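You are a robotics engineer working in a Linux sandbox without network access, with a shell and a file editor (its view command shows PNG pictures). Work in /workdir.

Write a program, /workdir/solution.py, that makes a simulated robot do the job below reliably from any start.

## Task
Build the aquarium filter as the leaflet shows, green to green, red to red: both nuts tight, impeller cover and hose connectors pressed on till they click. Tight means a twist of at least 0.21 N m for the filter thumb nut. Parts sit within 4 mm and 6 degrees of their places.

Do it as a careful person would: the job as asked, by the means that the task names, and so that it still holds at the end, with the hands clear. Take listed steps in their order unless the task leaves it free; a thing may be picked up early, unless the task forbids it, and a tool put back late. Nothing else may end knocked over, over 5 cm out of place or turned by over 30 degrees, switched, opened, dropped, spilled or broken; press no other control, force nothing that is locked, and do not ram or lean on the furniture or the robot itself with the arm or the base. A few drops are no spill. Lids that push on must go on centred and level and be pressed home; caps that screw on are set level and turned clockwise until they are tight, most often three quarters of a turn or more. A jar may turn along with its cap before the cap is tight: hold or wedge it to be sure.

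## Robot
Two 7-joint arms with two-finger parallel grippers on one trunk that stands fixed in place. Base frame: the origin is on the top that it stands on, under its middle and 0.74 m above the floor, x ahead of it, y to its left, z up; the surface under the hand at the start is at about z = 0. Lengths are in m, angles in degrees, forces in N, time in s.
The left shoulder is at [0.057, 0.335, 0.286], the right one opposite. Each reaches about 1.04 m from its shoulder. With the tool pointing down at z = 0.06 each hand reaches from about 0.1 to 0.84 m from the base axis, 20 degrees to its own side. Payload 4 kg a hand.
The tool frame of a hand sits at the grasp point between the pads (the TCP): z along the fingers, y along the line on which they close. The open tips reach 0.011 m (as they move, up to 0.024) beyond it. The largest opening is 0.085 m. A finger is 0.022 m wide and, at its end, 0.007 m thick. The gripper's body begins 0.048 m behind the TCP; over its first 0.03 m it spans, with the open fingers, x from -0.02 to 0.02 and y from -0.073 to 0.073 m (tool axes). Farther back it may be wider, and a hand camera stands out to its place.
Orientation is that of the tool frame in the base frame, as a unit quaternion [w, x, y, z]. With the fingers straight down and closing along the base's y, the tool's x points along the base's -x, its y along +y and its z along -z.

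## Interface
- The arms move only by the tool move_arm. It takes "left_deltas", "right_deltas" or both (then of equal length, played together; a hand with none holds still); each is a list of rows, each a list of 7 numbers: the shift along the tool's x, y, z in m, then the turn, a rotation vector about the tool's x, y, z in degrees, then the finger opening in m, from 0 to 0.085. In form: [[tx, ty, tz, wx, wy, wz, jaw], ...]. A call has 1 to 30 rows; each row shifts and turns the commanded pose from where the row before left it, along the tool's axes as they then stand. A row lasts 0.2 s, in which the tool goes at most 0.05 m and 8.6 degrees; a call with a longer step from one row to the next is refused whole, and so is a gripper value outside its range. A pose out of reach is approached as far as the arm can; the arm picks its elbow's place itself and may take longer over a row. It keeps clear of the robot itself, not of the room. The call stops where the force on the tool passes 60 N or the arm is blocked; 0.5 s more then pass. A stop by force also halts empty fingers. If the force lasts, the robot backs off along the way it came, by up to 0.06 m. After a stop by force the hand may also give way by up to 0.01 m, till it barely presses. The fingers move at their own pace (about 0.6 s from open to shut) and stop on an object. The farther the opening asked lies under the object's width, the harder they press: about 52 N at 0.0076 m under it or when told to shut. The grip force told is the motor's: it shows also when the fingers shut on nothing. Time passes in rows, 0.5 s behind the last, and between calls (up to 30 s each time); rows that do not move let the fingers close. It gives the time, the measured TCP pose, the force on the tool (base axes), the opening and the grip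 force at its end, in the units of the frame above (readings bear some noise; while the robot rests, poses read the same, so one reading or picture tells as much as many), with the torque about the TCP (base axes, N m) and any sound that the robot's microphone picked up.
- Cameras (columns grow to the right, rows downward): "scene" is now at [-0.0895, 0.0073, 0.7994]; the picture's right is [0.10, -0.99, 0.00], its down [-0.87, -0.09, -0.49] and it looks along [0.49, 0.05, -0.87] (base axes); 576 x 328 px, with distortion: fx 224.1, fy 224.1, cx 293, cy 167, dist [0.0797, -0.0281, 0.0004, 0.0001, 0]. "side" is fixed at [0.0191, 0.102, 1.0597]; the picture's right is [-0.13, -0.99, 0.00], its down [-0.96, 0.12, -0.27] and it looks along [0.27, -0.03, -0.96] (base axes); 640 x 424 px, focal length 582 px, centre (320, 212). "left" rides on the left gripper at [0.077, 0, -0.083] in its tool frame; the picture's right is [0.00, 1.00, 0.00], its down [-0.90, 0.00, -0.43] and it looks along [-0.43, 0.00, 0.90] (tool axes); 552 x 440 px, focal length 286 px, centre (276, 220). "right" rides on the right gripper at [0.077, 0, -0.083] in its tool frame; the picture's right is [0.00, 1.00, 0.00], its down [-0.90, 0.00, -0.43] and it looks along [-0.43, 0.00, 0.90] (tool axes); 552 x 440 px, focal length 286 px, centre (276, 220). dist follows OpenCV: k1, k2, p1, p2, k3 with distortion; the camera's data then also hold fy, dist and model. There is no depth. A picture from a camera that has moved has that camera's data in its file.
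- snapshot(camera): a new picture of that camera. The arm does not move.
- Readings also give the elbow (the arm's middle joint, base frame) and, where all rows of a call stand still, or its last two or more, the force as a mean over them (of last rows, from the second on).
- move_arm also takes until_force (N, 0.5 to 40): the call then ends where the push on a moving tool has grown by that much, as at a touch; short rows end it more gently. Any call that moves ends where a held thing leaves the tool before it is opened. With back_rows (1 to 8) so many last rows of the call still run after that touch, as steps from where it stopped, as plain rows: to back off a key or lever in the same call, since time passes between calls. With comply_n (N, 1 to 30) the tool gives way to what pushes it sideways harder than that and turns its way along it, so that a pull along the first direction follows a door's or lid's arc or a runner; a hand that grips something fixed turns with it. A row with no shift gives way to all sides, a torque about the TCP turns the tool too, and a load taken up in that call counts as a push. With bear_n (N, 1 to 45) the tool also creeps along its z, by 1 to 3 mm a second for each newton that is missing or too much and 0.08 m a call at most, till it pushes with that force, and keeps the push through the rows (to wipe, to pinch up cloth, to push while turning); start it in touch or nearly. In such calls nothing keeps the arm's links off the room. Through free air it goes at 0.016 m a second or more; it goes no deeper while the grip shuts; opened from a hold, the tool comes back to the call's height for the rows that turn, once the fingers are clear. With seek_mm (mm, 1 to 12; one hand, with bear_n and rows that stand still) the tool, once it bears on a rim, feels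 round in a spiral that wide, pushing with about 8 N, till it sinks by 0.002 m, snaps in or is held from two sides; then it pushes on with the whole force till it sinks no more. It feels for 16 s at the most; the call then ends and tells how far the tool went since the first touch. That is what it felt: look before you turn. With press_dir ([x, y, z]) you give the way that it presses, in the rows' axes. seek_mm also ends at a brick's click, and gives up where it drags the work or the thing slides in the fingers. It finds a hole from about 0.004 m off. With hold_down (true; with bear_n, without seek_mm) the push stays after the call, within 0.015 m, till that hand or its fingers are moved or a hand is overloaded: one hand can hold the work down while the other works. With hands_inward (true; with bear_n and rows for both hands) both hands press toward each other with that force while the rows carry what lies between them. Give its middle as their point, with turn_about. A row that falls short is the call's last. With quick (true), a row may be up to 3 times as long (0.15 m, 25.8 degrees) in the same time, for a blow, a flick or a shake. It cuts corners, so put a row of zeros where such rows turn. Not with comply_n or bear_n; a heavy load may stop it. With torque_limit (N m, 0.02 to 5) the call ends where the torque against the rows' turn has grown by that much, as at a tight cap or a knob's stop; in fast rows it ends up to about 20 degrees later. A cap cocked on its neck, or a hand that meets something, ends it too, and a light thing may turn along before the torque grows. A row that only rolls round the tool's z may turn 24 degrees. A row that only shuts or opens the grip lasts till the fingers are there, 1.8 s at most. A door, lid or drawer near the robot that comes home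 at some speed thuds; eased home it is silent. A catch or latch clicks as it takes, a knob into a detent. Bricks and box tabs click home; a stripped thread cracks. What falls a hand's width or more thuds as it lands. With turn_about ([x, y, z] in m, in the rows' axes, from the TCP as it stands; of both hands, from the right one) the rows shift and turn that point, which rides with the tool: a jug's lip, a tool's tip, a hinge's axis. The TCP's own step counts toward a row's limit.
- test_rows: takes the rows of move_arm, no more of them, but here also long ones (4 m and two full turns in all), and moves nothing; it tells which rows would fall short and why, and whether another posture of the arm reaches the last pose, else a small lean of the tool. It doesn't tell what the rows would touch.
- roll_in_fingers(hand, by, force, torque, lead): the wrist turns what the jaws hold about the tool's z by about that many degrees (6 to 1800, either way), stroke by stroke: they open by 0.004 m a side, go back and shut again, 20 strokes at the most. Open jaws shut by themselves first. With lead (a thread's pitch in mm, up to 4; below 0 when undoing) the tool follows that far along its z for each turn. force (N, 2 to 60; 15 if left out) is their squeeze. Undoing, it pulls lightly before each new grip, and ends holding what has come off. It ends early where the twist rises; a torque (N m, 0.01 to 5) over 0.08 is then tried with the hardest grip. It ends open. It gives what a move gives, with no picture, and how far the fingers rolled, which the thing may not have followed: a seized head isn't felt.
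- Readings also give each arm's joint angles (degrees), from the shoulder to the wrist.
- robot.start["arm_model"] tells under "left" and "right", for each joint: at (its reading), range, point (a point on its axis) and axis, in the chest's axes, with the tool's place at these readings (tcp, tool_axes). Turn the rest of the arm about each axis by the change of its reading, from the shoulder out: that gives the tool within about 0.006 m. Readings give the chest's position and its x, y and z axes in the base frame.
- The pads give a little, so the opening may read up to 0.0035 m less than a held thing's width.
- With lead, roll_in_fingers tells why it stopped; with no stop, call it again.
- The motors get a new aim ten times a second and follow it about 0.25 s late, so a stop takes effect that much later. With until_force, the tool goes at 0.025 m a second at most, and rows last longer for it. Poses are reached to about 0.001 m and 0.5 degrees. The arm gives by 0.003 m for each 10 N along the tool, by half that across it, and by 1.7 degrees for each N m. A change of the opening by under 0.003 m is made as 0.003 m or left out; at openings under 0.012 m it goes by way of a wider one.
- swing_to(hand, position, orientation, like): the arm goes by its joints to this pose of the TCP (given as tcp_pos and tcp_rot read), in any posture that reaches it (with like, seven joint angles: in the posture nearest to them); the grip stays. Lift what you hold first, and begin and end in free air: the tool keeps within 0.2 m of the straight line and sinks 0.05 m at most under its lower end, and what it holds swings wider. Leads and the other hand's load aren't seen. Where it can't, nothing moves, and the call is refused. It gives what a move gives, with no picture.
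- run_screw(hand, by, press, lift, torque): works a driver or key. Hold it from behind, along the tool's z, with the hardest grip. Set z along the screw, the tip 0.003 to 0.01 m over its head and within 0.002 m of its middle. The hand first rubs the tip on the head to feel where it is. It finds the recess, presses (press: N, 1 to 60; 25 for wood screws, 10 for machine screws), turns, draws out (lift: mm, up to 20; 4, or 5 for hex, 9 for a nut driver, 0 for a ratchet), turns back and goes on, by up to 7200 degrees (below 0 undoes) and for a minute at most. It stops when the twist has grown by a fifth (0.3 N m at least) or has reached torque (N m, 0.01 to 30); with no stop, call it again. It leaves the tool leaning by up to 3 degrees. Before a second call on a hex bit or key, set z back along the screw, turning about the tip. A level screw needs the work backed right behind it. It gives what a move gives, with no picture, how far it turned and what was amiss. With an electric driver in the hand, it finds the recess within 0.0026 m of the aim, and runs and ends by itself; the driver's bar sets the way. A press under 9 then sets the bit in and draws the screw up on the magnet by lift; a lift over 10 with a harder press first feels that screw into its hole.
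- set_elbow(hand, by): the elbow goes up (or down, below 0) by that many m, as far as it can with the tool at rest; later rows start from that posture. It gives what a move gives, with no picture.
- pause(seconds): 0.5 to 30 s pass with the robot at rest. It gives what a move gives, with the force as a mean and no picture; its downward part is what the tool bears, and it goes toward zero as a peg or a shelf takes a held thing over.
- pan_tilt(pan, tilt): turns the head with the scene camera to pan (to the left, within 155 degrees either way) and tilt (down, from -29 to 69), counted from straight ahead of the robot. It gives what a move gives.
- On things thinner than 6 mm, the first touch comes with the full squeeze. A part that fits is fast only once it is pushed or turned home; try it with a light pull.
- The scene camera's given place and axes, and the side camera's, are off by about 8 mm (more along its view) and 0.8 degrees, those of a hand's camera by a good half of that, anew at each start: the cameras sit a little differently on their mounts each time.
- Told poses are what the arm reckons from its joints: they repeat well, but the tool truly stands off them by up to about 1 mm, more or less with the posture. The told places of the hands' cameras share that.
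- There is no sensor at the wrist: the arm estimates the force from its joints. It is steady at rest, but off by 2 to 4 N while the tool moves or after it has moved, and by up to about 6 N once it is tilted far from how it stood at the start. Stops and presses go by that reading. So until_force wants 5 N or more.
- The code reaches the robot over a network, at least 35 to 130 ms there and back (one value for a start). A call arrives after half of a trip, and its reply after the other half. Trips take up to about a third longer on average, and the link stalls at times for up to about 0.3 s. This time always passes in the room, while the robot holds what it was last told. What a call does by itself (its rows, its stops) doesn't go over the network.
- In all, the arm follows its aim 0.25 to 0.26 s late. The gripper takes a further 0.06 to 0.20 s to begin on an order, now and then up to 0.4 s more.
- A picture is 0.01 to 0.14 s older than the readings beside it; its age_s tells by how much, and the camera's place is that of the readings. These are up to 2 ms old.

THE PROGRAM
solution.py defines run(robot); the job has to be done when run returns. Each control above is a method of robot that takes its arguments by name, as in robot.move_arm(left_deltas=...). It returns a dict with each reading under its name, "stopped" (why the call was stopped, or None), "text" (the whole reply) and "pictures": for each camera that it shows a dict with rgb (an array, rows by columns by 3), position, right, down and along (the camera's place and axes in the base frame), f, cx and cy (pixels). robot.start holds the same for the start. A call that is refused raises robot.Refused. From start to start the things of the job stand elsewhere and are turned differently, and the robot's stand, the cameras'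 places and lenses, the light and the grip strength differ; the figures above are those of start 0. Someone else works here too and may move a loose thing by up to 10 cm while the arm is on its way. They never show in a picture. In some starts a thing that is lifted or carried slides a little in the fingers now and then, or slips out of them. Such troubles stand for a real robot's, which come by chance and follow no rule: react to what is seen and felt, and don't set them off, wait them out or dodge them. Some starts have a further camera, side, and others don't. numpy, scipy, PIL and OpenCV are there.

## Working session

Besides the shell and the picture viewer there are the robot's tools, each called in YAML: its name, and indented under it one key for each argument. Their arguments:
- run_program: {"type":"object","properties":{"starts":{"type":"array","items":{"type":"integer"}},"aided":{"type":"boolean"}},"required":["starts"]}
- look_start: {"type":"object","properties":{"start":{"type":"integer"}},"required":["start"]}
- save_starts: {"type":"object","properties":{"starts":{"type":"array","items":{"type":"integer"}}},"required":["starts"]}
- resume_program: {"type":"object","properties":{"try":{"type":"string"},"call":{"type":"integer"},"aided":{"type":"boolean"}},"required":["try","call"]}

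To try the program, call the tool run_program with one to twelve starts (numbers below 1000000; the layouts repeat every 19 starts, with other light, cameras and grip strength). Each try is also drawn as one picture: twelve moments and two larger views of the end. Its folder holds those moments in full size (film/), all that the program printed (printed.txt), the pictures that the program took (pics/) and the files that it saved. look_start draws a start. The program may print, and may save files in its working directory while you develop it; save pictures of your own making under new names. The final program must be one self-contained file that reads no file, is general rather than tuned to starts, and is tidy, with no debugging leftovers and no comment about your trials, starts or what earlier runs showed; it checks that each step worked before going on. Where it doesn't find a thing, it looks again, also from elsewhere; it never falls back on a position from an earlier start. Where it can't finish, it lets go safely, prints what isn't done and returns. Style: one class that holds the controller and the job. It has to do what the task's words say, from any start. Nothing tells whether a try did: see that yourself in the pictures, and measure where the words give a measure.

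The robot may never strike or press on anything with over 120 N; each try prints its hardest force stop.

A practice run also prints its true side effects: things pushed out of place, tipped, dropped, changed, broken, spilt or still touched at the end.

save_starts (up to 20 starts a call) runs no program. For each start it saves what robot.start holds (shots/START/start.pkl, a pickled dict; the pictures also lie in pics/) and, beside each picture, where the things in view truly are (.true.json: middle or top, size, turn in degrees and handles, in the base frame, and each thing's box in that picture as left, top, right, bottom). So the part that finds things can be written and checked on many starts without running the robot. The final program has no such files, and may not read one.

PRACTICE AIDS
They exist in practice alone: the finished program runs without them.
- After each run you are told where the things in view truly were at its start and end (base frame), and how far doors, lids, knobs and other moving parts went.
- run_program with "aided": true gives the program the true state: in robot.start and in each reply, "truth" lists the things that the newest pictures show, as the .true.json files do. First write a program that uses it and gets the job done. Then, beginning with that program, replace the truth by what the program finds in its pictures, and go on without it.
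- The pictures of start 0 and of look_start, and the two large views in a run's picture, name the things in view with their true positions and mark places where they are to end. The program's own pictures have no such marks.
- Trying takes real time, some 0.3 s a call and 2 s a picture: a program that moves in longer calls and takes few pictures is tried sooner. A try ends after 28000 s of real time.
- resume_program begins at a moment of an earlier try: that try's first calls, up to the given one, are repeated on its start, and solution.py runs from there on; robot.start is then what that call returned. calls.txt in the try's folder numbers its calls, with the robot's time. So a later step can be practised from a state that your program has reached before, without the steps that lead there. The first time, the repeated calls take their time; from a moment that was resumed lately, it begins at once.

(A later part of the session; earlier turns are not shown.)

```bash
cd /workdir && cat src/g_builder.py
```

```text
# ---------------------------------------------------------------- the robot and its job

class FilterBuilder:
    """Drives the two arms and builds the filter. A setback raises RuntimeError, and the step is tried again."""

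    def __init__(self, robot):
        self.robot, self.reading = robot, robot.start
        self.chains = {hand: arm_chain(robot.start['arm_model'][hand], robot.start['chest position']) for hand in HANDS}
        self.aims = {hand: self.tool(hand) for hand in HANDS}
        self.jaw = {hand: OPEN for hand in HANDS}
        self.cameras = {}
        self.hand, self.load = 'right', None
        self.parts = [Record(name=name, sort=sort, frame=None, lost=True, fast=False, rolled=0)
                      for name, sort in KINDS.items() for _ in range(2 if name in ('grid', 'nut') else 1)]
        self.filter = self.parts[0]
        self.clutter = np.zeros((0, 4))
        self.spots = np.zeros((0, 2))
        self.bodies = {hand: self.body(hand) for hand in HANDS}
        self.failed = []

    # ------------------------------------------------------------ controller

    @staticmethod
    def expect(condition, trouble):
        if not condition:
            raise RuntimeError(trouble)

    def call(self, control, **arguments):
        self.reading = getattr(self.robot, control)(**arguments)
        if self.load and self.load.part.name in SNAP_ON:
            self.load.part.fast |= any(word in str(self.reading.get('heard')) for word in ('snap', 'click'))
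        return self.reading['stopped']

    def tool(self, hand=None):
        hand = hand or self.hand
        w, x, y, z = self.reading[hand + '_tcp_rot']
        return pose(*self.reading[hand + '_tcp_pos'], Rotation.from_quat([x, y, z, w]).as_matrix())

    def joints(self, hand):
        return np.array(self.reading[hand + '_joint angles'])

    def felt(self, name):
        return self.reading[f'{self.hand}_{name}']

    @property
    def aim(self):
        """The commanded pose of the working hand, which the rows of its next call start from."""
        return self.aims[self.hand]

    @property
    def held(self):
        """The load, if it is in the working hand."""
        return self.load if self.load and self.load.hand == self.hand else None

    def follow(self, goal):
        shift, turned = gap_between(goal, self.tool())
        self.aims[self.hand] = goal if shift < 0.0025 and turned < 1.2 else self.tool()

    def glide(self, goal, pace=0.035, via=(), **options):
        """Moves the tool straight to the goal, by the pace (m) a row at most; tells why it stopped short, if it did."""
        start, rows = self.aim, []
        for here, there in itertools.pairwise([start, *via, goal]):
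            shift, turned = gap_between(here, there)
            rows += rows_between(here, there, max(1, math.ceil(max(shift / pace, turned / 7.5) - 1e-6)), self.jaw[self.hand])
        for first in range(0, len(rows), 30):
            stopped = self.call('move_arm', **{self.hand + '_deltas': rows[first:first + 30]}, **options)
            if 'left the tool' in str(stopped) and self.grasps() and not via:
                self.aims[self.hand] = self.tool()
                return self.glide(goal, pace, **options)
            if stopped:
                twist, got = twist_of(inverse(start) @ goal), (inverse(start) @ self.tool())[:3, 3]
                goal = start @ nudge(twist * (got @ twist[:3]) / (twist[:3] @ twist[:3] + 1e-12))
                break
        self.follow(goal)
        return stopped

    def can_pass(self, poses):
        """Whether the arm can lead the tool through the poses from where it is."""
        rows = [rows_between(here, there, 1, self.jaw[self.hand])[0] for here, there in itertools.pairwise([self.aim, *poses])]
        return 'short' not in self.robot.test_rows(**{self.hand + '_deltas': rows})['text']

    def move(self, goal, pace=0.035):
        """Moves all the way. After a press the arm's own aim lies under the tool, and a second go makes up for that."""
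        for _ in range(2):
            stopped = self.glide(goal, pace)
            self.expect(not stopped, stopped)
            if gap_between(goal, self.tool())[0] < 0.004:
                return
        raise RuntimeError('the hand fell short')

    def feel(self, goal, pace, force):
        """Moves till the push has grown by the force; tells whether it met something."""
        stopped = self.glide(goal, pace, until_force=force)
        self.expect('left the tool' not in str(stopped), stopped)
        return bool(stopped)

    def bear(self, force, shift=(0, 0), **options):
        """Pushes straight down with a force for a while, after a level shift."""
        jaw = self.jaw[self.hand]
        rows = rows_between(self.aim, pose(*shift) @ self.aim, 1, jaw) + rows_between(LEVEL, LEVEL, 4, jaw)
        self.call('move_arm', **{self.hand + '_deltas': rows}, bear_n=force, press_dir=(-Z @ self.aim[:3, :3]).tolist(),
                  **options)
        self.aims[self.hand] = self.tool()

    def ease(self):
        """Takes back a push that the arm still keeps up."""
        for _ in range(3):
            if self.felt('wrist_force')[2] > 5:
                self.glide(raised(self.aim, self.felt('wrist_force')[2] * GIVE))

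    def set_jaw(self, gap):
        self.jaw[self.hand] = float(np.clip(gap, 0, OPEN))
        self.glide(self.aim)

    def grasps(self):
        return self.felt('finger_force') > 1.5 and self.felt('finger_gap') > 0.002

    def swing(self, joints, splits):
        """Swings to a posture, halving a refused way so many times at most; tells whether the arm got there."""
        goal = forward(self.chains[self.hand], joints)[0]
        x, y, z, w = Rotation.from_matrix(goal[:3, :3]).as_quat().tolist()
        try:
            stopped = self.call('swing_to', hand=self.hand, position=goal[:3, 3].tolist(), orientation=[w, x, y, z],
                                like=joints.tolist())
        except self.robot.Refused:
            halfway = (self.joints(self.hand) + joints) / 2
            return splits > 0 and self.swing(halfway, splits - 1) and self.swing(joints, splits - 1)
        self.follow(goal)
        self.expect(not stopped, stopped)
        return True

    # ------------------------------------------------------------ keeping clear

    def frame_balls(self):
        """Balls that fill the mast and the arms' pedestals."""
        pedestals = [beads([chain.points[0] * (1, 1, 0), chain.points[1]], 0.052) for chain in self.chains.values()]
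        return np.concatenate([mast(self.reading['head pan, tilt'][0]), *pedestals])

    def body(self, hand):
        """Balls that fill the robot's frame and the other arm where it is parked."""
        other = self.chains[OTHER[hand]]
        joints, room = postures(other, [PARKING[OTHER[hand]]])
        tool, places = forward(other, joints[0, room[0].argmax()])
        return np.r_[self.frame_balls(), beads([*places[1::2], tool[:3, 3]], 0.052)]

    def standing(self, but=None):
        """The parts whose places are known, save the one in the hand."""
        return [part for part in self.parts if not part.lost and part is not but and not (self.load and part is self.load.part)]

    def things(self, but=None):
        """Balls that stand for all that is on the table; the filter counts even while it is out of sight."""
        parts = self.standing(but)
        if self.filter.lost and self.filter.frame is not None:
            parts.append(self.filter)
        return np.concatenate([self.clutter, *map(balls_on, parts)])

    def stances(self, hand, goals, rise):
        """For each goal and posture, the joint angles so far over it and how awkward it is to go down from there."""
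        joints, room = postures(self.chains[hand], [raised(goal, height) for goal in goals for height in (0, rise)])
        links = forward(self.chains[hand], joints)[1][..., 3:6:2, :]
        forearm = np.linspace(links[..., 0, :], links[..., 1, :], 5)
        body = self.bodies[hand][np.linalg.norm(self.bodies[hand][:, :2] - self.chains[hand].points[0, :2], axis=1) > 0.02]
        apart = (cdist(forearm.reshape(-1, 3), body[:, :3]) - body[:, 3]).min(1).reshape(forearm.shape[:-1]).min(0)
        cost = (np.where(room > 3, np.maximum(25 - room, 0) / 10, np.inf) + np.abs(ELBOW_SWINGS) / 60
                + np.abs(joints[..., [0, 2, 6]]).sum(-1) / 400 + np.maximum(0.11 - apart, 0) * 60)
        return joints[1::2], cost.reshape(len(goals), 2, -1).max(1)

    def easiest(self, hand, goals, gap, but=None):
        """Cost and number of the tool pose that is easiest to go down to with this opening."""
        numbers = [k for k, goal in enumerate(goals) if points_down(goal)]
        best = (np.inf, None)
        if numbers:
            costs = self.stances(hand, [goals[k] for k in numbers], 0.16)[1].min(1)
            whole, balls = gripper(gap, True), np.r_[self.things(but), self.bodies[hand] + (0, 0, 0, BODY_MARGIN)]
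            for cost, k in sorted(zip(costs, numbers)):
                if cost + 1 < best[0] and lowest(whole, goals[k]) > 0:
                    room = clearance(whole, [raised(goals[k], height) for height in (0, 0.02, 0.05, 0.1, 0.17)], balls).min()
                    if room > 0.0007:
                        best = min(best, (cost + 0.02 / min(room, 0.02), k))
        return best

    def travel(self, hand, goal):
        """Gets the other arm out of the way and brings the hand straight over the goal."""
        self.park(OTHER[hand])
        self.hand = hand
        self.cross(goal)

    def park(self, hand):
        if gap_between(self.tool(hand), PARKING[hand])[0] > 0.02:
            self.hand = hand
            self.cross(PARKING[hand])

    def swept(self):
        """The shapes that move with the working hand, each with its pose on the tool."""
        load = [(self.load.part.sort.form, self.load.hold)] if self.held else []
        return [(gripper(self.jaw[self.hand], True), LEVEL), *load]

    def passes(self, joints):
        """Whether a swing to a posture keeps the hand and its load off the table and all that stands on it."""
        path, balls = forward(self.chains[self.hand], np.linspace(self.joints(self.hand), joints, 30))[0], self.things()
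        balls = balls[balls[:, 2] > 0.04]
        return all(min(lowest(form, frame) for frame in path @ hold) > 0.07 and clearance(form, path @ hold, others).min() > 0.03
                   for (form, hold), others in zip(self.swept(), (balls, np.r_[balls, self.bodies[self.hand]])))

    def vault(self, goal, splits=0):
        """Rises and swings over the goal, in the easiest posture that a clear way leads to; tells whether one did."""
        for height in TRAVEL_HEIGHT + np.arange(5) * 0.04:
            if self.aim[2, 3] < height - 0.002:
                stopped = self.glide(at_height(self.aim, height))
                self.expect(not stopped, stopped)
            (ends,), (cost,) = self.stances(self.hand, [goal], max(0, height - goal[2, 3]))
            cost = cost + np.abs(ends - self.joints(self.hand)).sum(1) / 600
            for k in np.argsort(cost)[:min(4, np.isfinite(cost).sum())]:
                if self.passes(ends[k]) and self.swing(ends[k], splits):
                    return True
        return False

    def routes(self, goal):
        """Ways to a pose straight over the goal that follow the heights of what stands below, the lowest and shortest first.

        Loose parts get a wide berth, as someone may have moved them since they were seen.
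        """
        loose = [balls_on(part) for part in self.standing(self.filter) if part.sort.grips]
        tops = np.maximum(relief(self.things(), 0.028), relief(np.concatenate([np.zeros((0, 4)), *loose]), 0.1))
        tops += 0.02 if self.held and self.held.sure else 0.08
        points = np.concatenate([carry(hold, np.r_[form.corners, skin(form, 0.015)]) for form, hold in self.swept()])
        least = (heading(goal[:3, 1]) - heading(self.aim[:3, 1]) + 180) % 360 - 180
        yaws, routes = [yaw for yaw in (least - 360, least, least + 360) if abs(yaw) < 330], []
        for yaw, bulge in itertools.product(yaws, (0, 0.08, -0.08, 0.2, -0.2, 0.35, -0.35)):
            flat = arc(self.aim, goal, bulge, yaw)
            swept = np.array([carry(frame, points) for frame in flat])
            heights = ndimage.maximum_filter1d((tops[map_cells(swept)] - swept[..., 2]).max(1), 3)
            heights[-1] = max(heights[-1], goal[2, 3])
            for floor in (0, TRAVEL_HEIGHT):
                route = np.array([raised(frame, max(height, floor)) for frame, height in zip(flat, heights)])
                places = route[:, :3, 3]
                routes.append((np.linalg.norm(np.diff(places, axis=0), axis=1) @ (0.05 + places[1:, 2]) + abs(yaw) / 1e4, route))
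        return [route for _, route in sorted(routes, key=lambda pair: pair[0])]

    def convey(self, goal):
        """Glides over the goal by the best route that keeps off the robot and that the arm can go; tells whether one did."""
        for route in self.routes(goal):
            rooms = [clearance(form, route @ hold, self.bodies[self.hand]) for form, hold in self.swept()]
            if all(room.min() > min(0.02, room[0], room[-1]) - MM for room in rooms) and self.can_pass([*route, goal]):
                stopped = self.glide(route[-1], 0.025, list(route[:-1]))
                self.expect(not stopped, stopped)
                return gap_between(route[-1], self.tool())[0] < 0.01
        return False

    def cross(self, goal):
        """Brings the hand straight over the goal; a load is kept low if it can be."""
        first, second = (self.convey, self.vault) if self.held else (self.vault, self.convey)
        self.expect(first(goal) or second(goal) or self.vault(goal, 2), f'the {self.hand} hand finds no way')
```

```bash
cd /workdir && cat src/h_seeing.py src/e_arm.py
```

```text
    # ------------------------------------------------------------ seeing

    def snap(self):
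        """A picture from the working hand's camera at rest."""
        self.call('pause', seconds=0.5)
        picture = self.robot.snapshot(camera=self.hand)['pictures'][self.hand]
        axes = Rotation.from_matrix(np.transpose([picture['right'], picture['down'], picture['along']])).as_matrix()
        arms = [beads(forward(self.chains[hand], self.joints(hand))[1][1:6], 0.05) for hand in HANDS]
        return Record(hand=self.hand, image=picture['rgb'].astype(np.float32), told=pose(*picture['position'], axes),
                      focal=picture['f'], centre=np.array([picture['cx'], picture['cy']]) - 0.5, tool=self.tool(),
                      gap=self.felt('finger_gap'), body=np.concatenate([self.frame_balls(), *arms]))

    def calibrate(self, views):
        """Finds how a camera sits on its hand from the open fingers, which stand still in all its pictures."""
        told = np.mean([(inverse(view.tool) @ view.told)[:3, 3] for view in views], 0)
        blend = Record(image=np.mean([view.image for view in views], 0), frame=MOUNT, focal=views[0].focal,
                       centre=views[0].centre, hiders=[])
        freedom = MOUNT_DOUBT @ adjoint(MOUNT).T
        rough = [fit(PADS, pose(*MOUNT[:3, 2] * along), [blend], freedom, 40) for along in np.arange(-0.021, 0.022, 0.007)]
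        pads = max((fit(PADS, found.frame, [blend], 0.4 * freedom, 8) for found in rough), key=lambda found: found.score)
        return Record(told=pose(*told, MOUNT[:3, :3]), true=inverse(pads.frame) @ MOUNT, score=pads.score,
                      balance=table_balance([view.image for view in views]))

    def develop(self, view):
        """Gives a picture its true pose and its colours."""
        camera = self.cameras[view.hand]
        view.tool = view.told @ inverse(camera.told)
        view.frame = view.tool @ camera.true
        view.colours = colours_in(view.image * camera.balance)
        view.hiders = [(gripper(view.gap), view.tool)]
        if self.load and self.load.hand == view.hand:
            self.load.part.frame = view.tool @ self.load.hold
        return view

    def look(self):
        return self.develop(self.snap())

    def sight(self, view, part):
        """The view with all other parts as things that may hide this one."""
        others = [(other.sort.form, other.frame) for other in self.parts if other is not part and not other.lost]
        return [Record(**{**vars(view), 'hiders': view.hiders + others})]

    def overview(self, view):
        """Prepares a view for a search by taking the robot and its load out of it."""
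        if self.load and self.load.hand == view.hand:
            view.hiders.append((self.load.part.sort.form, view.tool @ self.load.hold))
        for form, frame in view.hiders:
            view.colours[grown(silhouette(view, form, frame), 3)] = 0
        blank_out(view, view.body)
        return view

    def tour(self, hand, goals, enough=None):
        """Pictures from those of the tool poses that the hand can get to."""
        views = []
        for goal in goals:
            if len(views) != enough and np.isfinite(self.stances(hand, [goal], 0)[1].min()):
                try:
                    self.travel(hand, goal)
                except RuntimeError:
                    continue
                views.append(self.snap())
        return views

    def survey(self):
        """Looks over the whole table with both hands."""
        views = []
        for hand, side in (('right', -1), ('left', 1)):
            taken = self.tour(hand, [pose(x, side * y, SURVEY_HEIGHT) @ turn(Z, side * yaw) @ DOWN for x, y, yaw in SURVEY])
            self.expect(len(taken) > 3, f'the {hand} hand cannot look round')
            if hand not in self.cameras:
                self.cameras[hand] = self.calibrate(taken)
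            views += [self.overview(self.develop(view)) for view in taken]
        self.take_stock(views)
        self.clutter = leftovers(views)
        if not len(self.spots):
            feet = [chain.points[0] for chain in self.chains.values()] + [part.frame[:3, 3] for part in self.standing()]
            self.spots = table_spots(views, feet)

    def take_stock(self, views):
        """Checks the parts that the views show well, and hunts for those that are missing."""
        for part in self.standing():
            if views_on(part.sort, part.frame, views)[1] > 0.8:
                sights = [self.sight(view, part)[0] for view in views]
                part.lost = not match(part.sort, part.frame, sights, play(part.sort, part.frame, 0.002, 0.001), 6).there
        for part in self.standing():
            wipe(views, part.sort, part.frame)
        for part in self.parts:
            if part.lost:
                places = [] if part.frame is None else [part.frame]
                if part.name == 'grid':
                    places += [other.frame @ slot for other in self.standing() if other.name == 'stand' for slot in STAND_SLOTS]
                found = hunt(part.sort, views, places)
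                if found:
                    part.frame, part.lost = found.frame, False
                    wipe(views, part.sort, part.frame)

    def find(self, part):
        """Looks for a lost part from all sides of where it last was, and then over the whole table."""
        if part.lost and part.frame is not None:
            goals = [pose(*part.frame[:2, 3], 0.32) @ turn(Z, yaw) @ pose(-back) @ DOWN
                     for back in (0.04, 0.14, -0.06) for yaw in (0, 180, 90, 270)]
            views = []
            for hand in (self.hand, OTHER[self.hand]):
                views += [self.overview(self.develop(view)) for view in self.tour(hand, goals, 4 - len(views))]
            if views:
                self.take_stock(views)
        if part.lost:
            self.survey()
        self.expect(not part.lost, f'the {part.name} is not to be found')

    def track(self, part, view, shift):
        """Refines the pose of a part that should stand where it was last seen."""
        sights = self.sight(view, part)
        found = near_by(part.sort, part.frame, sights, shift)
        part.lost = not found.there
        self.expect(found.there, f'the {part.name} is not where it was')
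        part.frame = found.frame
        if part.name == 'nut':
            other = near_by(part.sort, part.frame @ overturned(part.sort.middle), sights, shift)
            if other.worth > found.worth + 0.08:
                part.frame = other.frame
                raise RuntimeError('the nut lies the other way round')

    def check_load(self, view):
        """Finds how the part sits in the fingers, where it may have slid or swivelled."""
        load, sights = self.load, self.sight(view, self.load.part)
        self.expect(self.grasps(), f'the {load.part.name} is out of the fingers')
        found = in_fingers(load, sights, [0], [0])
        if found.score < max(0.55, load.score - 0.08):
            found = in_fingers(load, sights, (-0.006, 0, 0.006, 0.012), range(-32, 33, 8))
        load.sure = found.score > 0.36
        self.expect(load.sure, f'the {load.part.name} is askew in the fingers')
        load.part.frame, load.hold, load.score = found.frame, inverse(view.tool) @ found.frame, found.score


# ---------------------------------------------------------------- arm kinematics

def spins(axis, degrees):
    """Rotation matrices about one axis for an array of angles."""
    cross = np.cross(np.eye(3), axis)
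    radians = np.radians(degrees)[..., None, None]
    return np.eye(3) + np.sin(radians) * cross + (1 - np.cos(radians)) * (cross @ cross)


def arm_chain(model, chest):
    """The told arm model, stretched out to zero joint angles."""
    back, axes, points = np.eye(4), [], []
    for axis, point, reading in zip(model['axis'], model['point'], model['at']):
        axes.append(back[:3, :3] @ axis / np.linalg.norm(axis))
        points.append(carry(back, np.add(point, chest)))
        back = pose(*points[-1]) @ turn(axes[-1], -reading) @ pose(*-points[-1]) @ back
    tool = back @ pose(*np.add(model['tcp'], chest), np.transpose(model['tool_axes']))
    return Record(axes=np.array(axes), points=np.array(points), tool=tool, limits=np.array(model['range']))


def forward(chain, joints):
    """Tool poses and the places of the joints for an array of joint angles."""
    rotation = np.eye(3)
    places = [np.broadcast_to(chain.points[0], joints.shape[:-1] + (3,))]
    for k, link in enumerate(np.diff(np.r_[chain.points, [chain.tool[:3, 3]]], axis=0)):
        rotation = rotation @ spins(chain.axes[k], joints[..., k])
        places.append(places[-1] + rotation @ link)
    tools = np.zeros(joints.shape[:-1] + (4, 4))
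    tools[..., :3, :3], tools[..., :3, 3], tools[..., 3, 3] = rotation @ chain.tool[:3, :3], places[-1], 1
    return tools, np.stack(places[:-1], -2)


def postures(chain, tools):
    """Joint angles for each tool pose, each swing of the elbow and both bends of the shoulder.

    Also gives how many degrees each posture keeps from the joints' limits (below zero: out of reach).
    """
    tools = np.asarray(tools)[:, None]
    shoulder = np.r_[chain.points[0, :2], chain.points[1, 2]]
    upper, lower, hand = np.diff(np.r_[chain.points[1::2, 2], chain.tool[2, 3]])
    swing, bend = np.radians(ELBOW_SWINGS)[:, None], np.repeat((1, -1), len(ELBOW_SWINGS) // 2)
    aim = tools[..., :3, 3] + 0 * swing
    for _ in range(3):
        line = aim - hand * tools[..., :3, 2] - shoulder
        reach = np.linalg.norm(line, axis=-1, keepdims=True)
        unit = line / reach
        side = np.cross(unit, Z)
        side /= np.linalg.norm(side, axis=-1, keepdims=True) + 1e-9
        lean = np.clip((upper ** 2 + reach ** 2 - lower ** 2) / (2 * upper * reach), -1, 1)
        elbow = lean * unit + np.sqrt(1 - lean ** 2) * (np.cos(swing) * np.cross(side, unit) + np.sin(swing) * side)
        rotation, joints = np.eye(3), []
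        for k, way, sign in ((0, elbow, bend), (2, line - upper * elbow, 1), (4, tools[..., :3, 2], 1)):
            way = (way[..., None, :] @ rotation)[..., 0, :]
            fall = np.cross(chain.axes[k + 1], Z)
            joints.append(np.degrees(np.arctan2(sign * (way @ np.cross(chain.axes[k], fall)), sign * (way @ fall))))
            joints.append(sign * np.degrees(np.arctan2(np.hypot(way[..., 0], way[..., 1]), way[..., 2])))
            rotation = rotation @ spins(chain.axes[k], joints[-2]) @ spins(chain.axes[k + 1], joints[-1])
        way = (tools[..., None, :3, 0] @ rotation)[..., 0, :]
        joints.append(np.degrees(np.arctan2(way @ np.cross(chain.axes[6], chain.tool[:3, 0]), way @ chain.tool[:3, 0])))
        joints = np.stack(joints, -1)
        miss = tools[..., :3, 3] - forward(chain, joints)[0][..., :3, 3]
        aim = aim + miss
    room = np.minimum(joints - chain.limits[:, 0], chain.limits[:, 1] - joints)
    room[..., 3] = np.minimum(room[..., 3], joints[..., 3] - 20)
    return joints, np.where(np.linalg.norm(miss, axis=-1) < 0.01, room.min(-1), -1)
```

```bash
cd /workdir && cat src/i_job.py
```

```text
    # ------------------------------------------------------------ choosing grips and places

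    def picks(self, part, frame, grips_to_try):
        """For each hand and grip, the easiest way to take a part that lies at this pose."""
        ways, frames = [], [frame @ twin for twin in part.sort.twins]
        for hand, grip in itertools.product(HANDS, grips_to_try):
            tools = [twin @ grip.frame for twin in frames]
            tools = [raised(tool, max(0, MM - lowest(gripper(grip.width), tool))) for tool in tools]
            for gap, squeezed in ((min(OPEN, grip.width + 0.018), 0), (min(OPEN, grip.width + 0.008), 4)):
                cost, k = self.easiest(hand, tools, gap, part)
                if k is not None:
                    cost += squeezed + grip.lean / 15 * grip.fits + 0.5 * (hand != self.hand)
                    cost += 2 * sum(way.hand == hand and way.grip is grip for way in self.failed)
                    ways.append(Record(cost=cost, part=part, hand=hand, grip=grip, gap=gap, twin=part.sort.twins[k],
                                       hold=inverse(tools[k]) @ frames[k], score=0, sure=True, entered=False))
                    break
        return sorted(ways, key=lambda way: way.cost)

    def placing(self, way, frames):
        """Cost and number of the pose at which a held part is easiest to let go."""
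        tools = [frame @ inverse(way.hold) for frame in frames]
        return self.easiest(way.hand, tools, min(OPEN, way.grip.width + 0.007), way.part)

    def seating(self, way, seat):
        """Cost of putting a part in with this hold, and its seat turned the easiest way."""
        seats = [seat @ twin for twin in way.part.sort.upright]
        cost, k = self.placing(way, [self.filter.frame @ raised(turned, 0.002) for turned in seats])
        return (cost, seats[k]) if way.grip.fits and k is not None else (np.inf, None)

    def direct_way(self, part, frame, seat):
        """The easiest way to take a part so that it can go straight into the filter, if there is one."""
        ways = self.picks(part, frame, [grip for grip in part.sort.grips if grip.fits])
        costs = [way.cost + self.seating(way, seat)[0] for way in ways]
        return ways[np.argmin(costs)] if np.isfinite(costs).any() else None

    def free_spots(self, part):
        """Places on the table with room round them, the roomiest and nearest first."""
        balls = np.r_[self.things(part), self.frame_balls()]
        room = (cdist(self.spots, balls[::3, :2]) - balls[::3, 3]).min(1) - min(part.sort.size, 0.045)
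        worth = np.minimum(room, 0.08) - 0.1 * np.linalg.norm(self.spots - part.frame[:2, 3], axis=1)
        chosen = []
        for k in np.argsort(-worth):
            if room[k] > 0.01 and all(np.linalg.norm(self.spots[k] - spot) > 0.05 for spot in chosen):
                chosen.append(self.spots[k])
        return chosen[:25]

    def roomy(self, part, frames):
        """Those of the poses at which a part keeps clear of everything else."""
        rooms = clearance(part.sort.form, frames, np.r_[self.things(part), self.frame_balls()])
        return [frame for frame, room in zip(frames, rooms) if room > 0.008]

    def stopover(self, ways, seat):
        """One of the ways, and a pose on the table from which the part can go in, or else can be stood up."""
        part, ways = ways[0].part, [way for way in ways if way.cost < ways[0].cost + 7]
        righting = [grip for grip in part.sort.grips if points_down(grip.frame)]

        def laid(way, rest):
            tools = [rest @ twin @ inverse(way.hold) for twin in part.sort.twins]
            return [tool @ way.hold for tool in tools if points_down(tool) and lowest(gripper(way.gap, True), tool) > 0][:1]

        def leads_on(frame):
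            if frame[2, 2] > 0.9:
                return self.direct_way(part, frame, seat)
            return any(way.cost < 4 and laid(way, LEVEL) for way in self.picks(part, frame, righting))

        spots = self.free_spots(part)
        for rest in part.sort.rests[:1 if part.frame[2, 2] > 0.9 else None]:
            lies = [(way, lie) for way in ways for lie in laid(way, rest)][:4]
            for spot, (way, lie) in itertools.product(spots, lies):
                frames = self.roomy(part, [pose(*spot) @ turn(Z, yaw) @ lie for yaw in ALL_ROUND])
                for _ in range(1 if rest[2, 2] > 0.9 else 6):
                    cost, k = self.placing(way, [raised(frame, 0.003) for frame in frames])
                    if cost > 5:
                        break
                    if leads_on(frames[k]):
                        return way, frames[k]
                    del frames[k]
        raise RuntimeError(f'there is no place to set the {part.name} down')

    # ------------------------------------------------------------ taking and leaving

    def grasp(self, way):
        part, grip = way.part, way.grip
        part.frame = part.frame @ way.twin
        self.failed.append(way)

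        def goal(height):
            return raised(part.frame @ inverse(way.hold), height)

        self.jaw[way.hand] = way.gap
        self.travel(way.hand, goal(0))
        for height, shift in ((0.07, 0.003), (0.025, 0.0012)):
            self.move(goal(height))
            self.track(part, self.look(), shift)
        self.move(goal(0.022))
        met = self.feel(goal(0), 0.004, 8)
        part.lost = met and gap_between(self.tool(), goal(0))[0] > 0.003
        self.expect(not part.lost, f'the fingers met something over the {part.name}')
        self.set_jaw(grip.width - grip.squeeze)
        self.load, way.taken = way, self.aim
        self.expect(self.grasps(), f'the fingers missed the {part.name}')
        self.failed = []

    def pick(self, way):
        self.grasp(way)
        self.move(raised(self.aim, 0.03), 0.01)
        self.check_load(self.look())

    def let_go(self):
        """Opens the fingers just clear of the part and draws them up off it."""
        load, self.load = self.load, None
        load.part.frame = self.tool() @ load.hold
        self.set_jaw(max(self.felt('finger_gap'), load.grip.width) + 0.007)
        self.move(raised(self.aim, 0.03), 0.01)
        self.jaw[self.hand] = OPEN
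        self.move(raised(self.aim, 0.03))

    def set_down(self, frame):
        """Puts the held part on the table; where its hold is in doubt, the hand feels its way down."""
        load = self.load
        self.travel(load.hand, frame @ inverse(load.hold))
        self.move(raised(frame, 0.04) @ inverse(load.hold))
        if load.sure:
            self.check_load(self.look())
            self.move(raised(frame, 0.005) @ inverse(load.hold), 0.01)
        depth = 0.009 if load.sure else lowest(gripper(load.grip.width), self.aim) - MM
        self.feel(raised(self.aim, -depth), MM, 6)
        self.let_go()
        load.part.frame, load.part.lost = frame, not load.sure

    def unload(self):
        """Sets the held part down on a free place, as it lay when it was taken."""
        part, held = self.load.part, self.load.taken @ self.load.hold
        lie = pose(*-carry(held, part.sort.middle)[:2], -lowest(part.sort.form, held)) @ held
        for spot in self.free_spots(part):
            frames = self.roomy(part, [pose(*spot) @ turn(Z, yaw) @ lie for yaw in ALL_ROUND])
            k = self.placing(self.load, [raised(frame, 0.01) for frame in frames])[1]
            if k is not None:
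                return self.set_down(frames[k])
        raise RuntimeError(f'there is no place to set the {part.name} down')

    # ------------------------------------------------------------ putting in

    def over(self, seat, height):
        """Tool pose that holds the part at a height over its seat."""
        return self.filter.frame @ raised(seat, height) @ inverse(self.load.hold)

    def height_over(self, seat):
        return (inverse(self.filter.frame @ seat) @ self.tool() @ self.load.hold)[2, 3]

    def line_up(self, seat):
        """Brings the part close over its seat, going by pictures that show both."""
        entry = self.load.part.sort.entry
        self.travel(self.load.hand, self.over(seat, 0))
        for height in (0.035, 0.009, 0.009, 0.009, 0.009):
            self.move(self.over(seat, entry + height))
            view = self.look()
            self.check_load(view)
            self.track(self.filter, view, 0.002 if height > 0.01 else 0.001)
            shift, turned = gap_between(self.aim, self.over(seat, entry + height))
            if height < 0.01 and shift < 0.0015 and turned < 1.2:
                return self.move(self.over(seat, entry + 0.005))
        raise RuntimeError(f'the {self.load.part.name} does not keep still')

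    def lower(self, seat, height, pace, force):
        """Lowers the part to a height over its seat, or till it meets something; tells whether it did."""
        way = self.height_over(seat) - height
        return way > 0 and self.feel(raised(self.aim, -way), pace, force)

    def wriggle(self):
        """Feels for the way on where the part has caught on an edge."""
        self.bear(8, seek_mm=2.5)
        self.ease()

    def enter(self, seat):
        """Gets the part past the mouth of its seat."""
        part, self.load.entered = self.load.part, True
        self.lower(seat, part.sort.entry - 0.007, MM, 6)
        if self.height_over(seat) > part.sort.entry - 0.004:
            self.wriggle()
        self.expect(self.height_over(seat) < part.sort.entry - 0.004, f'the {part.name} catches on the rim')
        part.rolled = 0

    def slide_in(self, seat):
        """Lowers a loose part to its seat. The impeller drops the last bit, as the fingers would meet its well."""
        part = self.load.part
        for _ in range(3):
            if self.lower(seat, 0.005, 0.003, 9) and self.height_over(seat) > 0.008:
                self.wriggle()
        self.lower(seat, 0.002 if part.name == 'impeller' else -0.002, 0.0008, 6)
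        self.expect(self.height_over(seat) < 0.3 * part.sort.entry, f'the {part.name} sticks')

    def press_home(self, seat):
        """Presses harder and harder till the part clicks. The arm bows outward under load, which is taken back each time."""
        part = self.load.part
        self.lower(seat, 0, MM, 6)
        centre = self.tool()[:2, 3]
        for force in (10, 15, 20, 25, 30, 35, 40, 45, 45):
            if not part.fast:
                self.bear(force, np.clip(centre - self.tool()[:2, 3], -0.002, 0.002))
        if not part.fast:
            self.glide(raised(self.aim, -0.003), 0.0005)
        self.ease()
        self.expect(part.fast, f'the {part.name} does not click')

    def roll(self, by, torque):
        stopped = self.call('roll_in_fingers', hand=self.hand, by=by, force=15, torque=torque, lead=math.copysign(PITCH, by))
        self.aims[self.hand], self.jaw[self.hand] = self.tool(), self.felt('finger_gap')
        self.load.part.rolled += math.copysign(self.reading['fingers rolled'], by)
        return stopped

    def screw_tight(self, seat):
        """Centres the fingers on the stud and turns the nut till it is tight. One that binds early is undone."""
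        nut, grip = self.load.part, self.load.grip
        self.set_jaw(grip.width + 0.008)
        centred = self.filter.frame @ raised(seat, max(0, self.height_over(seat))) @ grip.frame
        self.move(centred)
        self.load.hold = inverse(grip.frame)
        for _ in range(5):
            stopped = self.roll(1800, TIGHT)
            if stopped:
                break
        twisted = 'torque' in str(stopped)
        nut.fast = twisted and nut.rolled > THREAD
        if not nut.fast:
            while twisted and nut.rolled > -180 and not self.roll(-900, 2 * TIGHT):
                pass
            self.set_jaw(grip.width - grip.squeeze)
            raise RuntimeError('the nut does not run down')

    def standing_in(self, part, seat):
        """How far a part's middle is from its place in the filter, and the seat turned as the part now stands."""
        sits = inverse(self.filter.frame) @ part.frame
        off = carry(sits, part.sort.middle) - carry(seat, part.sort.middle)
        return off, pose(*seat[:3, 3]) @ turn(Z, heading(sits[:3, 0]))

    def started(self, part, seat):
        """Whether a part that was let go already stands in the mouth of its seat."""
        off = self.standing_in(part, seat)[0]
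        return math.hypot(*off[:2]) < 0.005 and off[2] < part.sort.entry - 0.004 and abs(part.frame[2, 2]) > 0.98

    def confirm(self, part, seat, leeway):
        """Looks whether a loose part sits in its place, by the leeway too high at most."""
        view = self.look()
        self.track(self.filter, view, 0.002)
        found = in_seat(part.sort, self.filter.frame @ seat, self.sight(view, part))
        part.lost = found is None
        self.expect(found, f'the {part.name} is not in its place')
        part.frame = found.frame
        off = self.standing_in(part, seat)[0]
        self.expect(math.hypot(*off[:2]) < 0.0035 and off[2] < leeway and angle(part.frame[:3, 2], Z) < 5,
                    f'the {part.name} is not home')

    # ------------------------------------------------------------ the job

    def cramp(self, frame):
        """How awkward it is to get a hand straight down to the seats of the round parts, with the case at this pose."""
        costs = []
        for name, x, z in LEAFLET:
            sort = KINDS[name]
            if sort.round:
                goals = [frame @ pose(x * MM, 0, z * MM) @ twin @ sort.grips[0].frame for twin in sort.upright]
                costs.append(min(self.easiest(hand, goals, OPEN / 2, self.filter)[0] for hand in HANDS))
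        return max(costs)

    def make_room(self):
        """Slides the empty case a little way if some of its seats are out of the hands' reach."""
        self.find(self.filter)
        here = self.filter.frame
        if self.cramp(here) > 6:
            frames = [turn(Z, way) @ pose(0.04) @ turn(Z, -way) @ here @ turn(Z, yaw) for way in ALL_ROUND for yaw in (0, -12, 12)]
            ways = self.picks(self.filter, here, self.filter.sort.grips)
            for frame, way in itertools.product(sorted(self.roomy(self.filter, frames), key=self.cramp)[:5], ways):
                if self.placing(way, [frame])[0] < 6:
                    self.grasp(way)
                    self.move(at_height(frame @ inverse(way.hold), self.aim[2, 3]), 0.002)
                    self.let_go()
                    return self.track(self.filter, self.look(), 0.003)

    def turn_head(self, part):
        """Turns the mast's plate off a part close by, if nothing stands in its sweep; tells whether it did."""
        (pan, tilt), place = self.reading['head pan, tilt'], part.frame[:2, 3]
        goal = float(np.clip(heading(place) - math.copysign(90, place[1]), -80, 80))
        if np.linalg.norm(place) > 0.16 or abs(goal - pan) < 10:
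            return False
        sweep = np.concatenate([mast(turned) for turned in np.linspace(pan, goal, 10)])
        sweep, things = sweep[abs(sweep[:, 2] - 0.1) < MM], self.things()
        if (cdist(things[:, :3], sweep[:, :3]) - sweep[:, 3]).min() < 0:
            return False
        self.call('pan_tilt', pan=goal, tilt=min(tilt, 60))
        self.bodies = {hand: self.body(hand) for hand in HANDS}
        return True

    def move_aside(self, part):
        """Puts a part on a free place; tells whether a hand could take it."""
        ways = self.picks(part, part.frame, part.sort.grips)
        if ways:
            self.pick(ways[0])
            self.unload()
        return bool(ways)

    def make_way(self, part):
        """Frees a part that no hand can get at, from the mast's plate or else from its nearest neighbour."""
        def apart(other):
            return cdist(balls_on(other), balls_on(part)).min()

        neighbours = [other for other in self.standing(part) if other.name not in ('case', 'stand', 'grid') and apart(other) < 0.1]
        freed = self.turn_head(part) or any(self.move_aside(other) for other in sorted(neighbours, key=apart))
        self.expect(freed, f'no hand can take the {part.name}')

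    def shut_in(self, part):
        """Whether no hand could take a part once the filter is closed."""
        closed = with_part(self.filter.sort, KINDS['lid'], pose(z=RIM))
        parts, self.parts = self.parts, [Record(sort=closed, frame=self.filter.frame, lost=False)]
        takeable = any(way.cost < 12 for grip in part.sort.grips for way in self.picks(part, part.frame, [grip]))
        self.parts = parts
        return not takeable

    def clear_round_case(self):
        """Moves aside those of the last parts that lie too close by the case."""
        self.find(self.filter)
        for part in [part for part in self.parts if part.name in ('nut', 'red connector', 'green connector')]:
            if self.load:
                self.unload()
            self.find(part)
            for _ in range(3):
                if self.shut_in(part) and not self.move_aside(part):
                    self.make_way(part)

    def fetch(self, part, seat):
        """Gets the part into a hand so that it can go in, by way of the table if need be; gives its turned seat."""
        for _ in range(7):
            self.find(self.filter)
            if self.load:
                turned = self.seating(self.load, seat)[1]
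                if turned is not None:
                    return turned
                self.set_down(self.stopover([self.load], seat)[1])
            self.find(part)
            way = self.direct_way(part, part.frame, seat)
            if way:
                self.pick(way)
                continue
            ways = self.picks(part, part.frame, part.sort.grips)
            if ways:
                way, frame = self.stopover(ways, seat)
                self.pick(way)
                self.set_down(frame)
            else:
                self.make_way(part)
        raise RuntimeError(f'the {part.name} cannot be taken so that it goes in')

    def bring(self, part, seat):
        """Has the part held in the mouth of its seat; gives the seat, turned to suit the hold."""
        if self.load and self.load.part is not part:
            self.unload()
        self.find(self.filter)
        if not self.load:
            self.find(part)
            way = self.started(part, seat) and self.direct_way(part, part.frame, seat)
            if way:
                self.grasp(way)
                way.entered = True
                return self.standing_in(part, seat)[1]
        seat = self.fetch(part, seat)
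        self.line_up(seat)
        self.enter(seat)
        return seat

    def install(self, part, seat):
        """Puts a part in and checks it: by its click, by its twist, or by touch and sight."""
        if not part.fast:
            seat = self.bring(part, seat)
            finish = self.press_home if part.name in SNAP_ON else self.screw_tight if part.name == 'nut' else self.slide_in
            finish(seat)
            bottomed = self.height_over(seat) < 0.003 and self.felt('finger_force') > 10
            self.let_go()
            if not part.fast:
                self.confirm(part, seat, 0.007 if bottomed else 0.0035)
        off, turned = self.standing_in(part, seat)
        self.parts = [other for other in self.parts if other is not part]
        self.filter.sort = with_part(self.filter.sort, part.sort, seat if part.fast else pose(*off[:2]) @ turned)

    def recover(self):
        """After a setback, sorts out what is still in the hand and gets clear. What is held fast is let go."""
        self.call('pause', seconds=1.0)
        self.aims[self.hand] = self.tool()
        self.ease()
        load = self.held
        if load and not load.part.fast and not self.grasps():
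            load.part.frame, load.part.lost, self.load = self.tool() @ load.hold, True, None
        elif load and load.entered:
            load.entered = False
            if load.part.fast or self.glide(raised(self.aim, load.part.sort.entry + 0.01), 0.004, until_force=7):
                self.let_go()
        if not self.held:
            self.glide(at_height(self.aim, max(self.aim[2, 3], TRAVEL_HEIGHT)), 0.015)
            self.set_jaw(OPEN)
        if self.load and not self.load.sure:
            self.unload()

    def persist(self, step, *arguments):
        """Tries a step till it has worked."""
        setback = None
        for _ in range(TRIES):
            try:
                if setback:
                    self.recover()
                return step(*arguments)
            except (RuntimeError, self.robot.Refused) as trouble:
                setback = trouble
                self.note(trouble)
        raise RuntimeError(setback)

    def note(self, trouble):
        pass

    def build(self):
        todo = list(LEAFLET)
        try:
            for self.hand in HANDS:
                self.glide(at_height(self.aim, SURVEY_HEIGHT))
            self.persist(self.survey)
            self.persist(self.make_room)
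            self.persist(self.clear_round_case)
            while todo:
                name, x, z = todo[0]
                part = min((part for part in self.parts if part.name == name), key=lambda part: part.lost)
                self.persist(self.install, part, pose(x * MM, 0, z * MM))
                todo.pop(0)
        except RuntimeError as trouble:
            print(f'Stopped: {trouble}. Not fitted: {", ".join(name for name, _, _ in todo)}.')
        self.finish()

    def finish(self):
        """Sets down what is still held and takes the hand away."""
        try:
            if self.load:
                self.recover()
            if self.load:
                self.unload()
            self.glide(raised(self.aim, 0.08))
        except (RuntimeError, self.robot.Refused) as trouble:
            print(f'The hand could not be cleared: {trouble}.')
```

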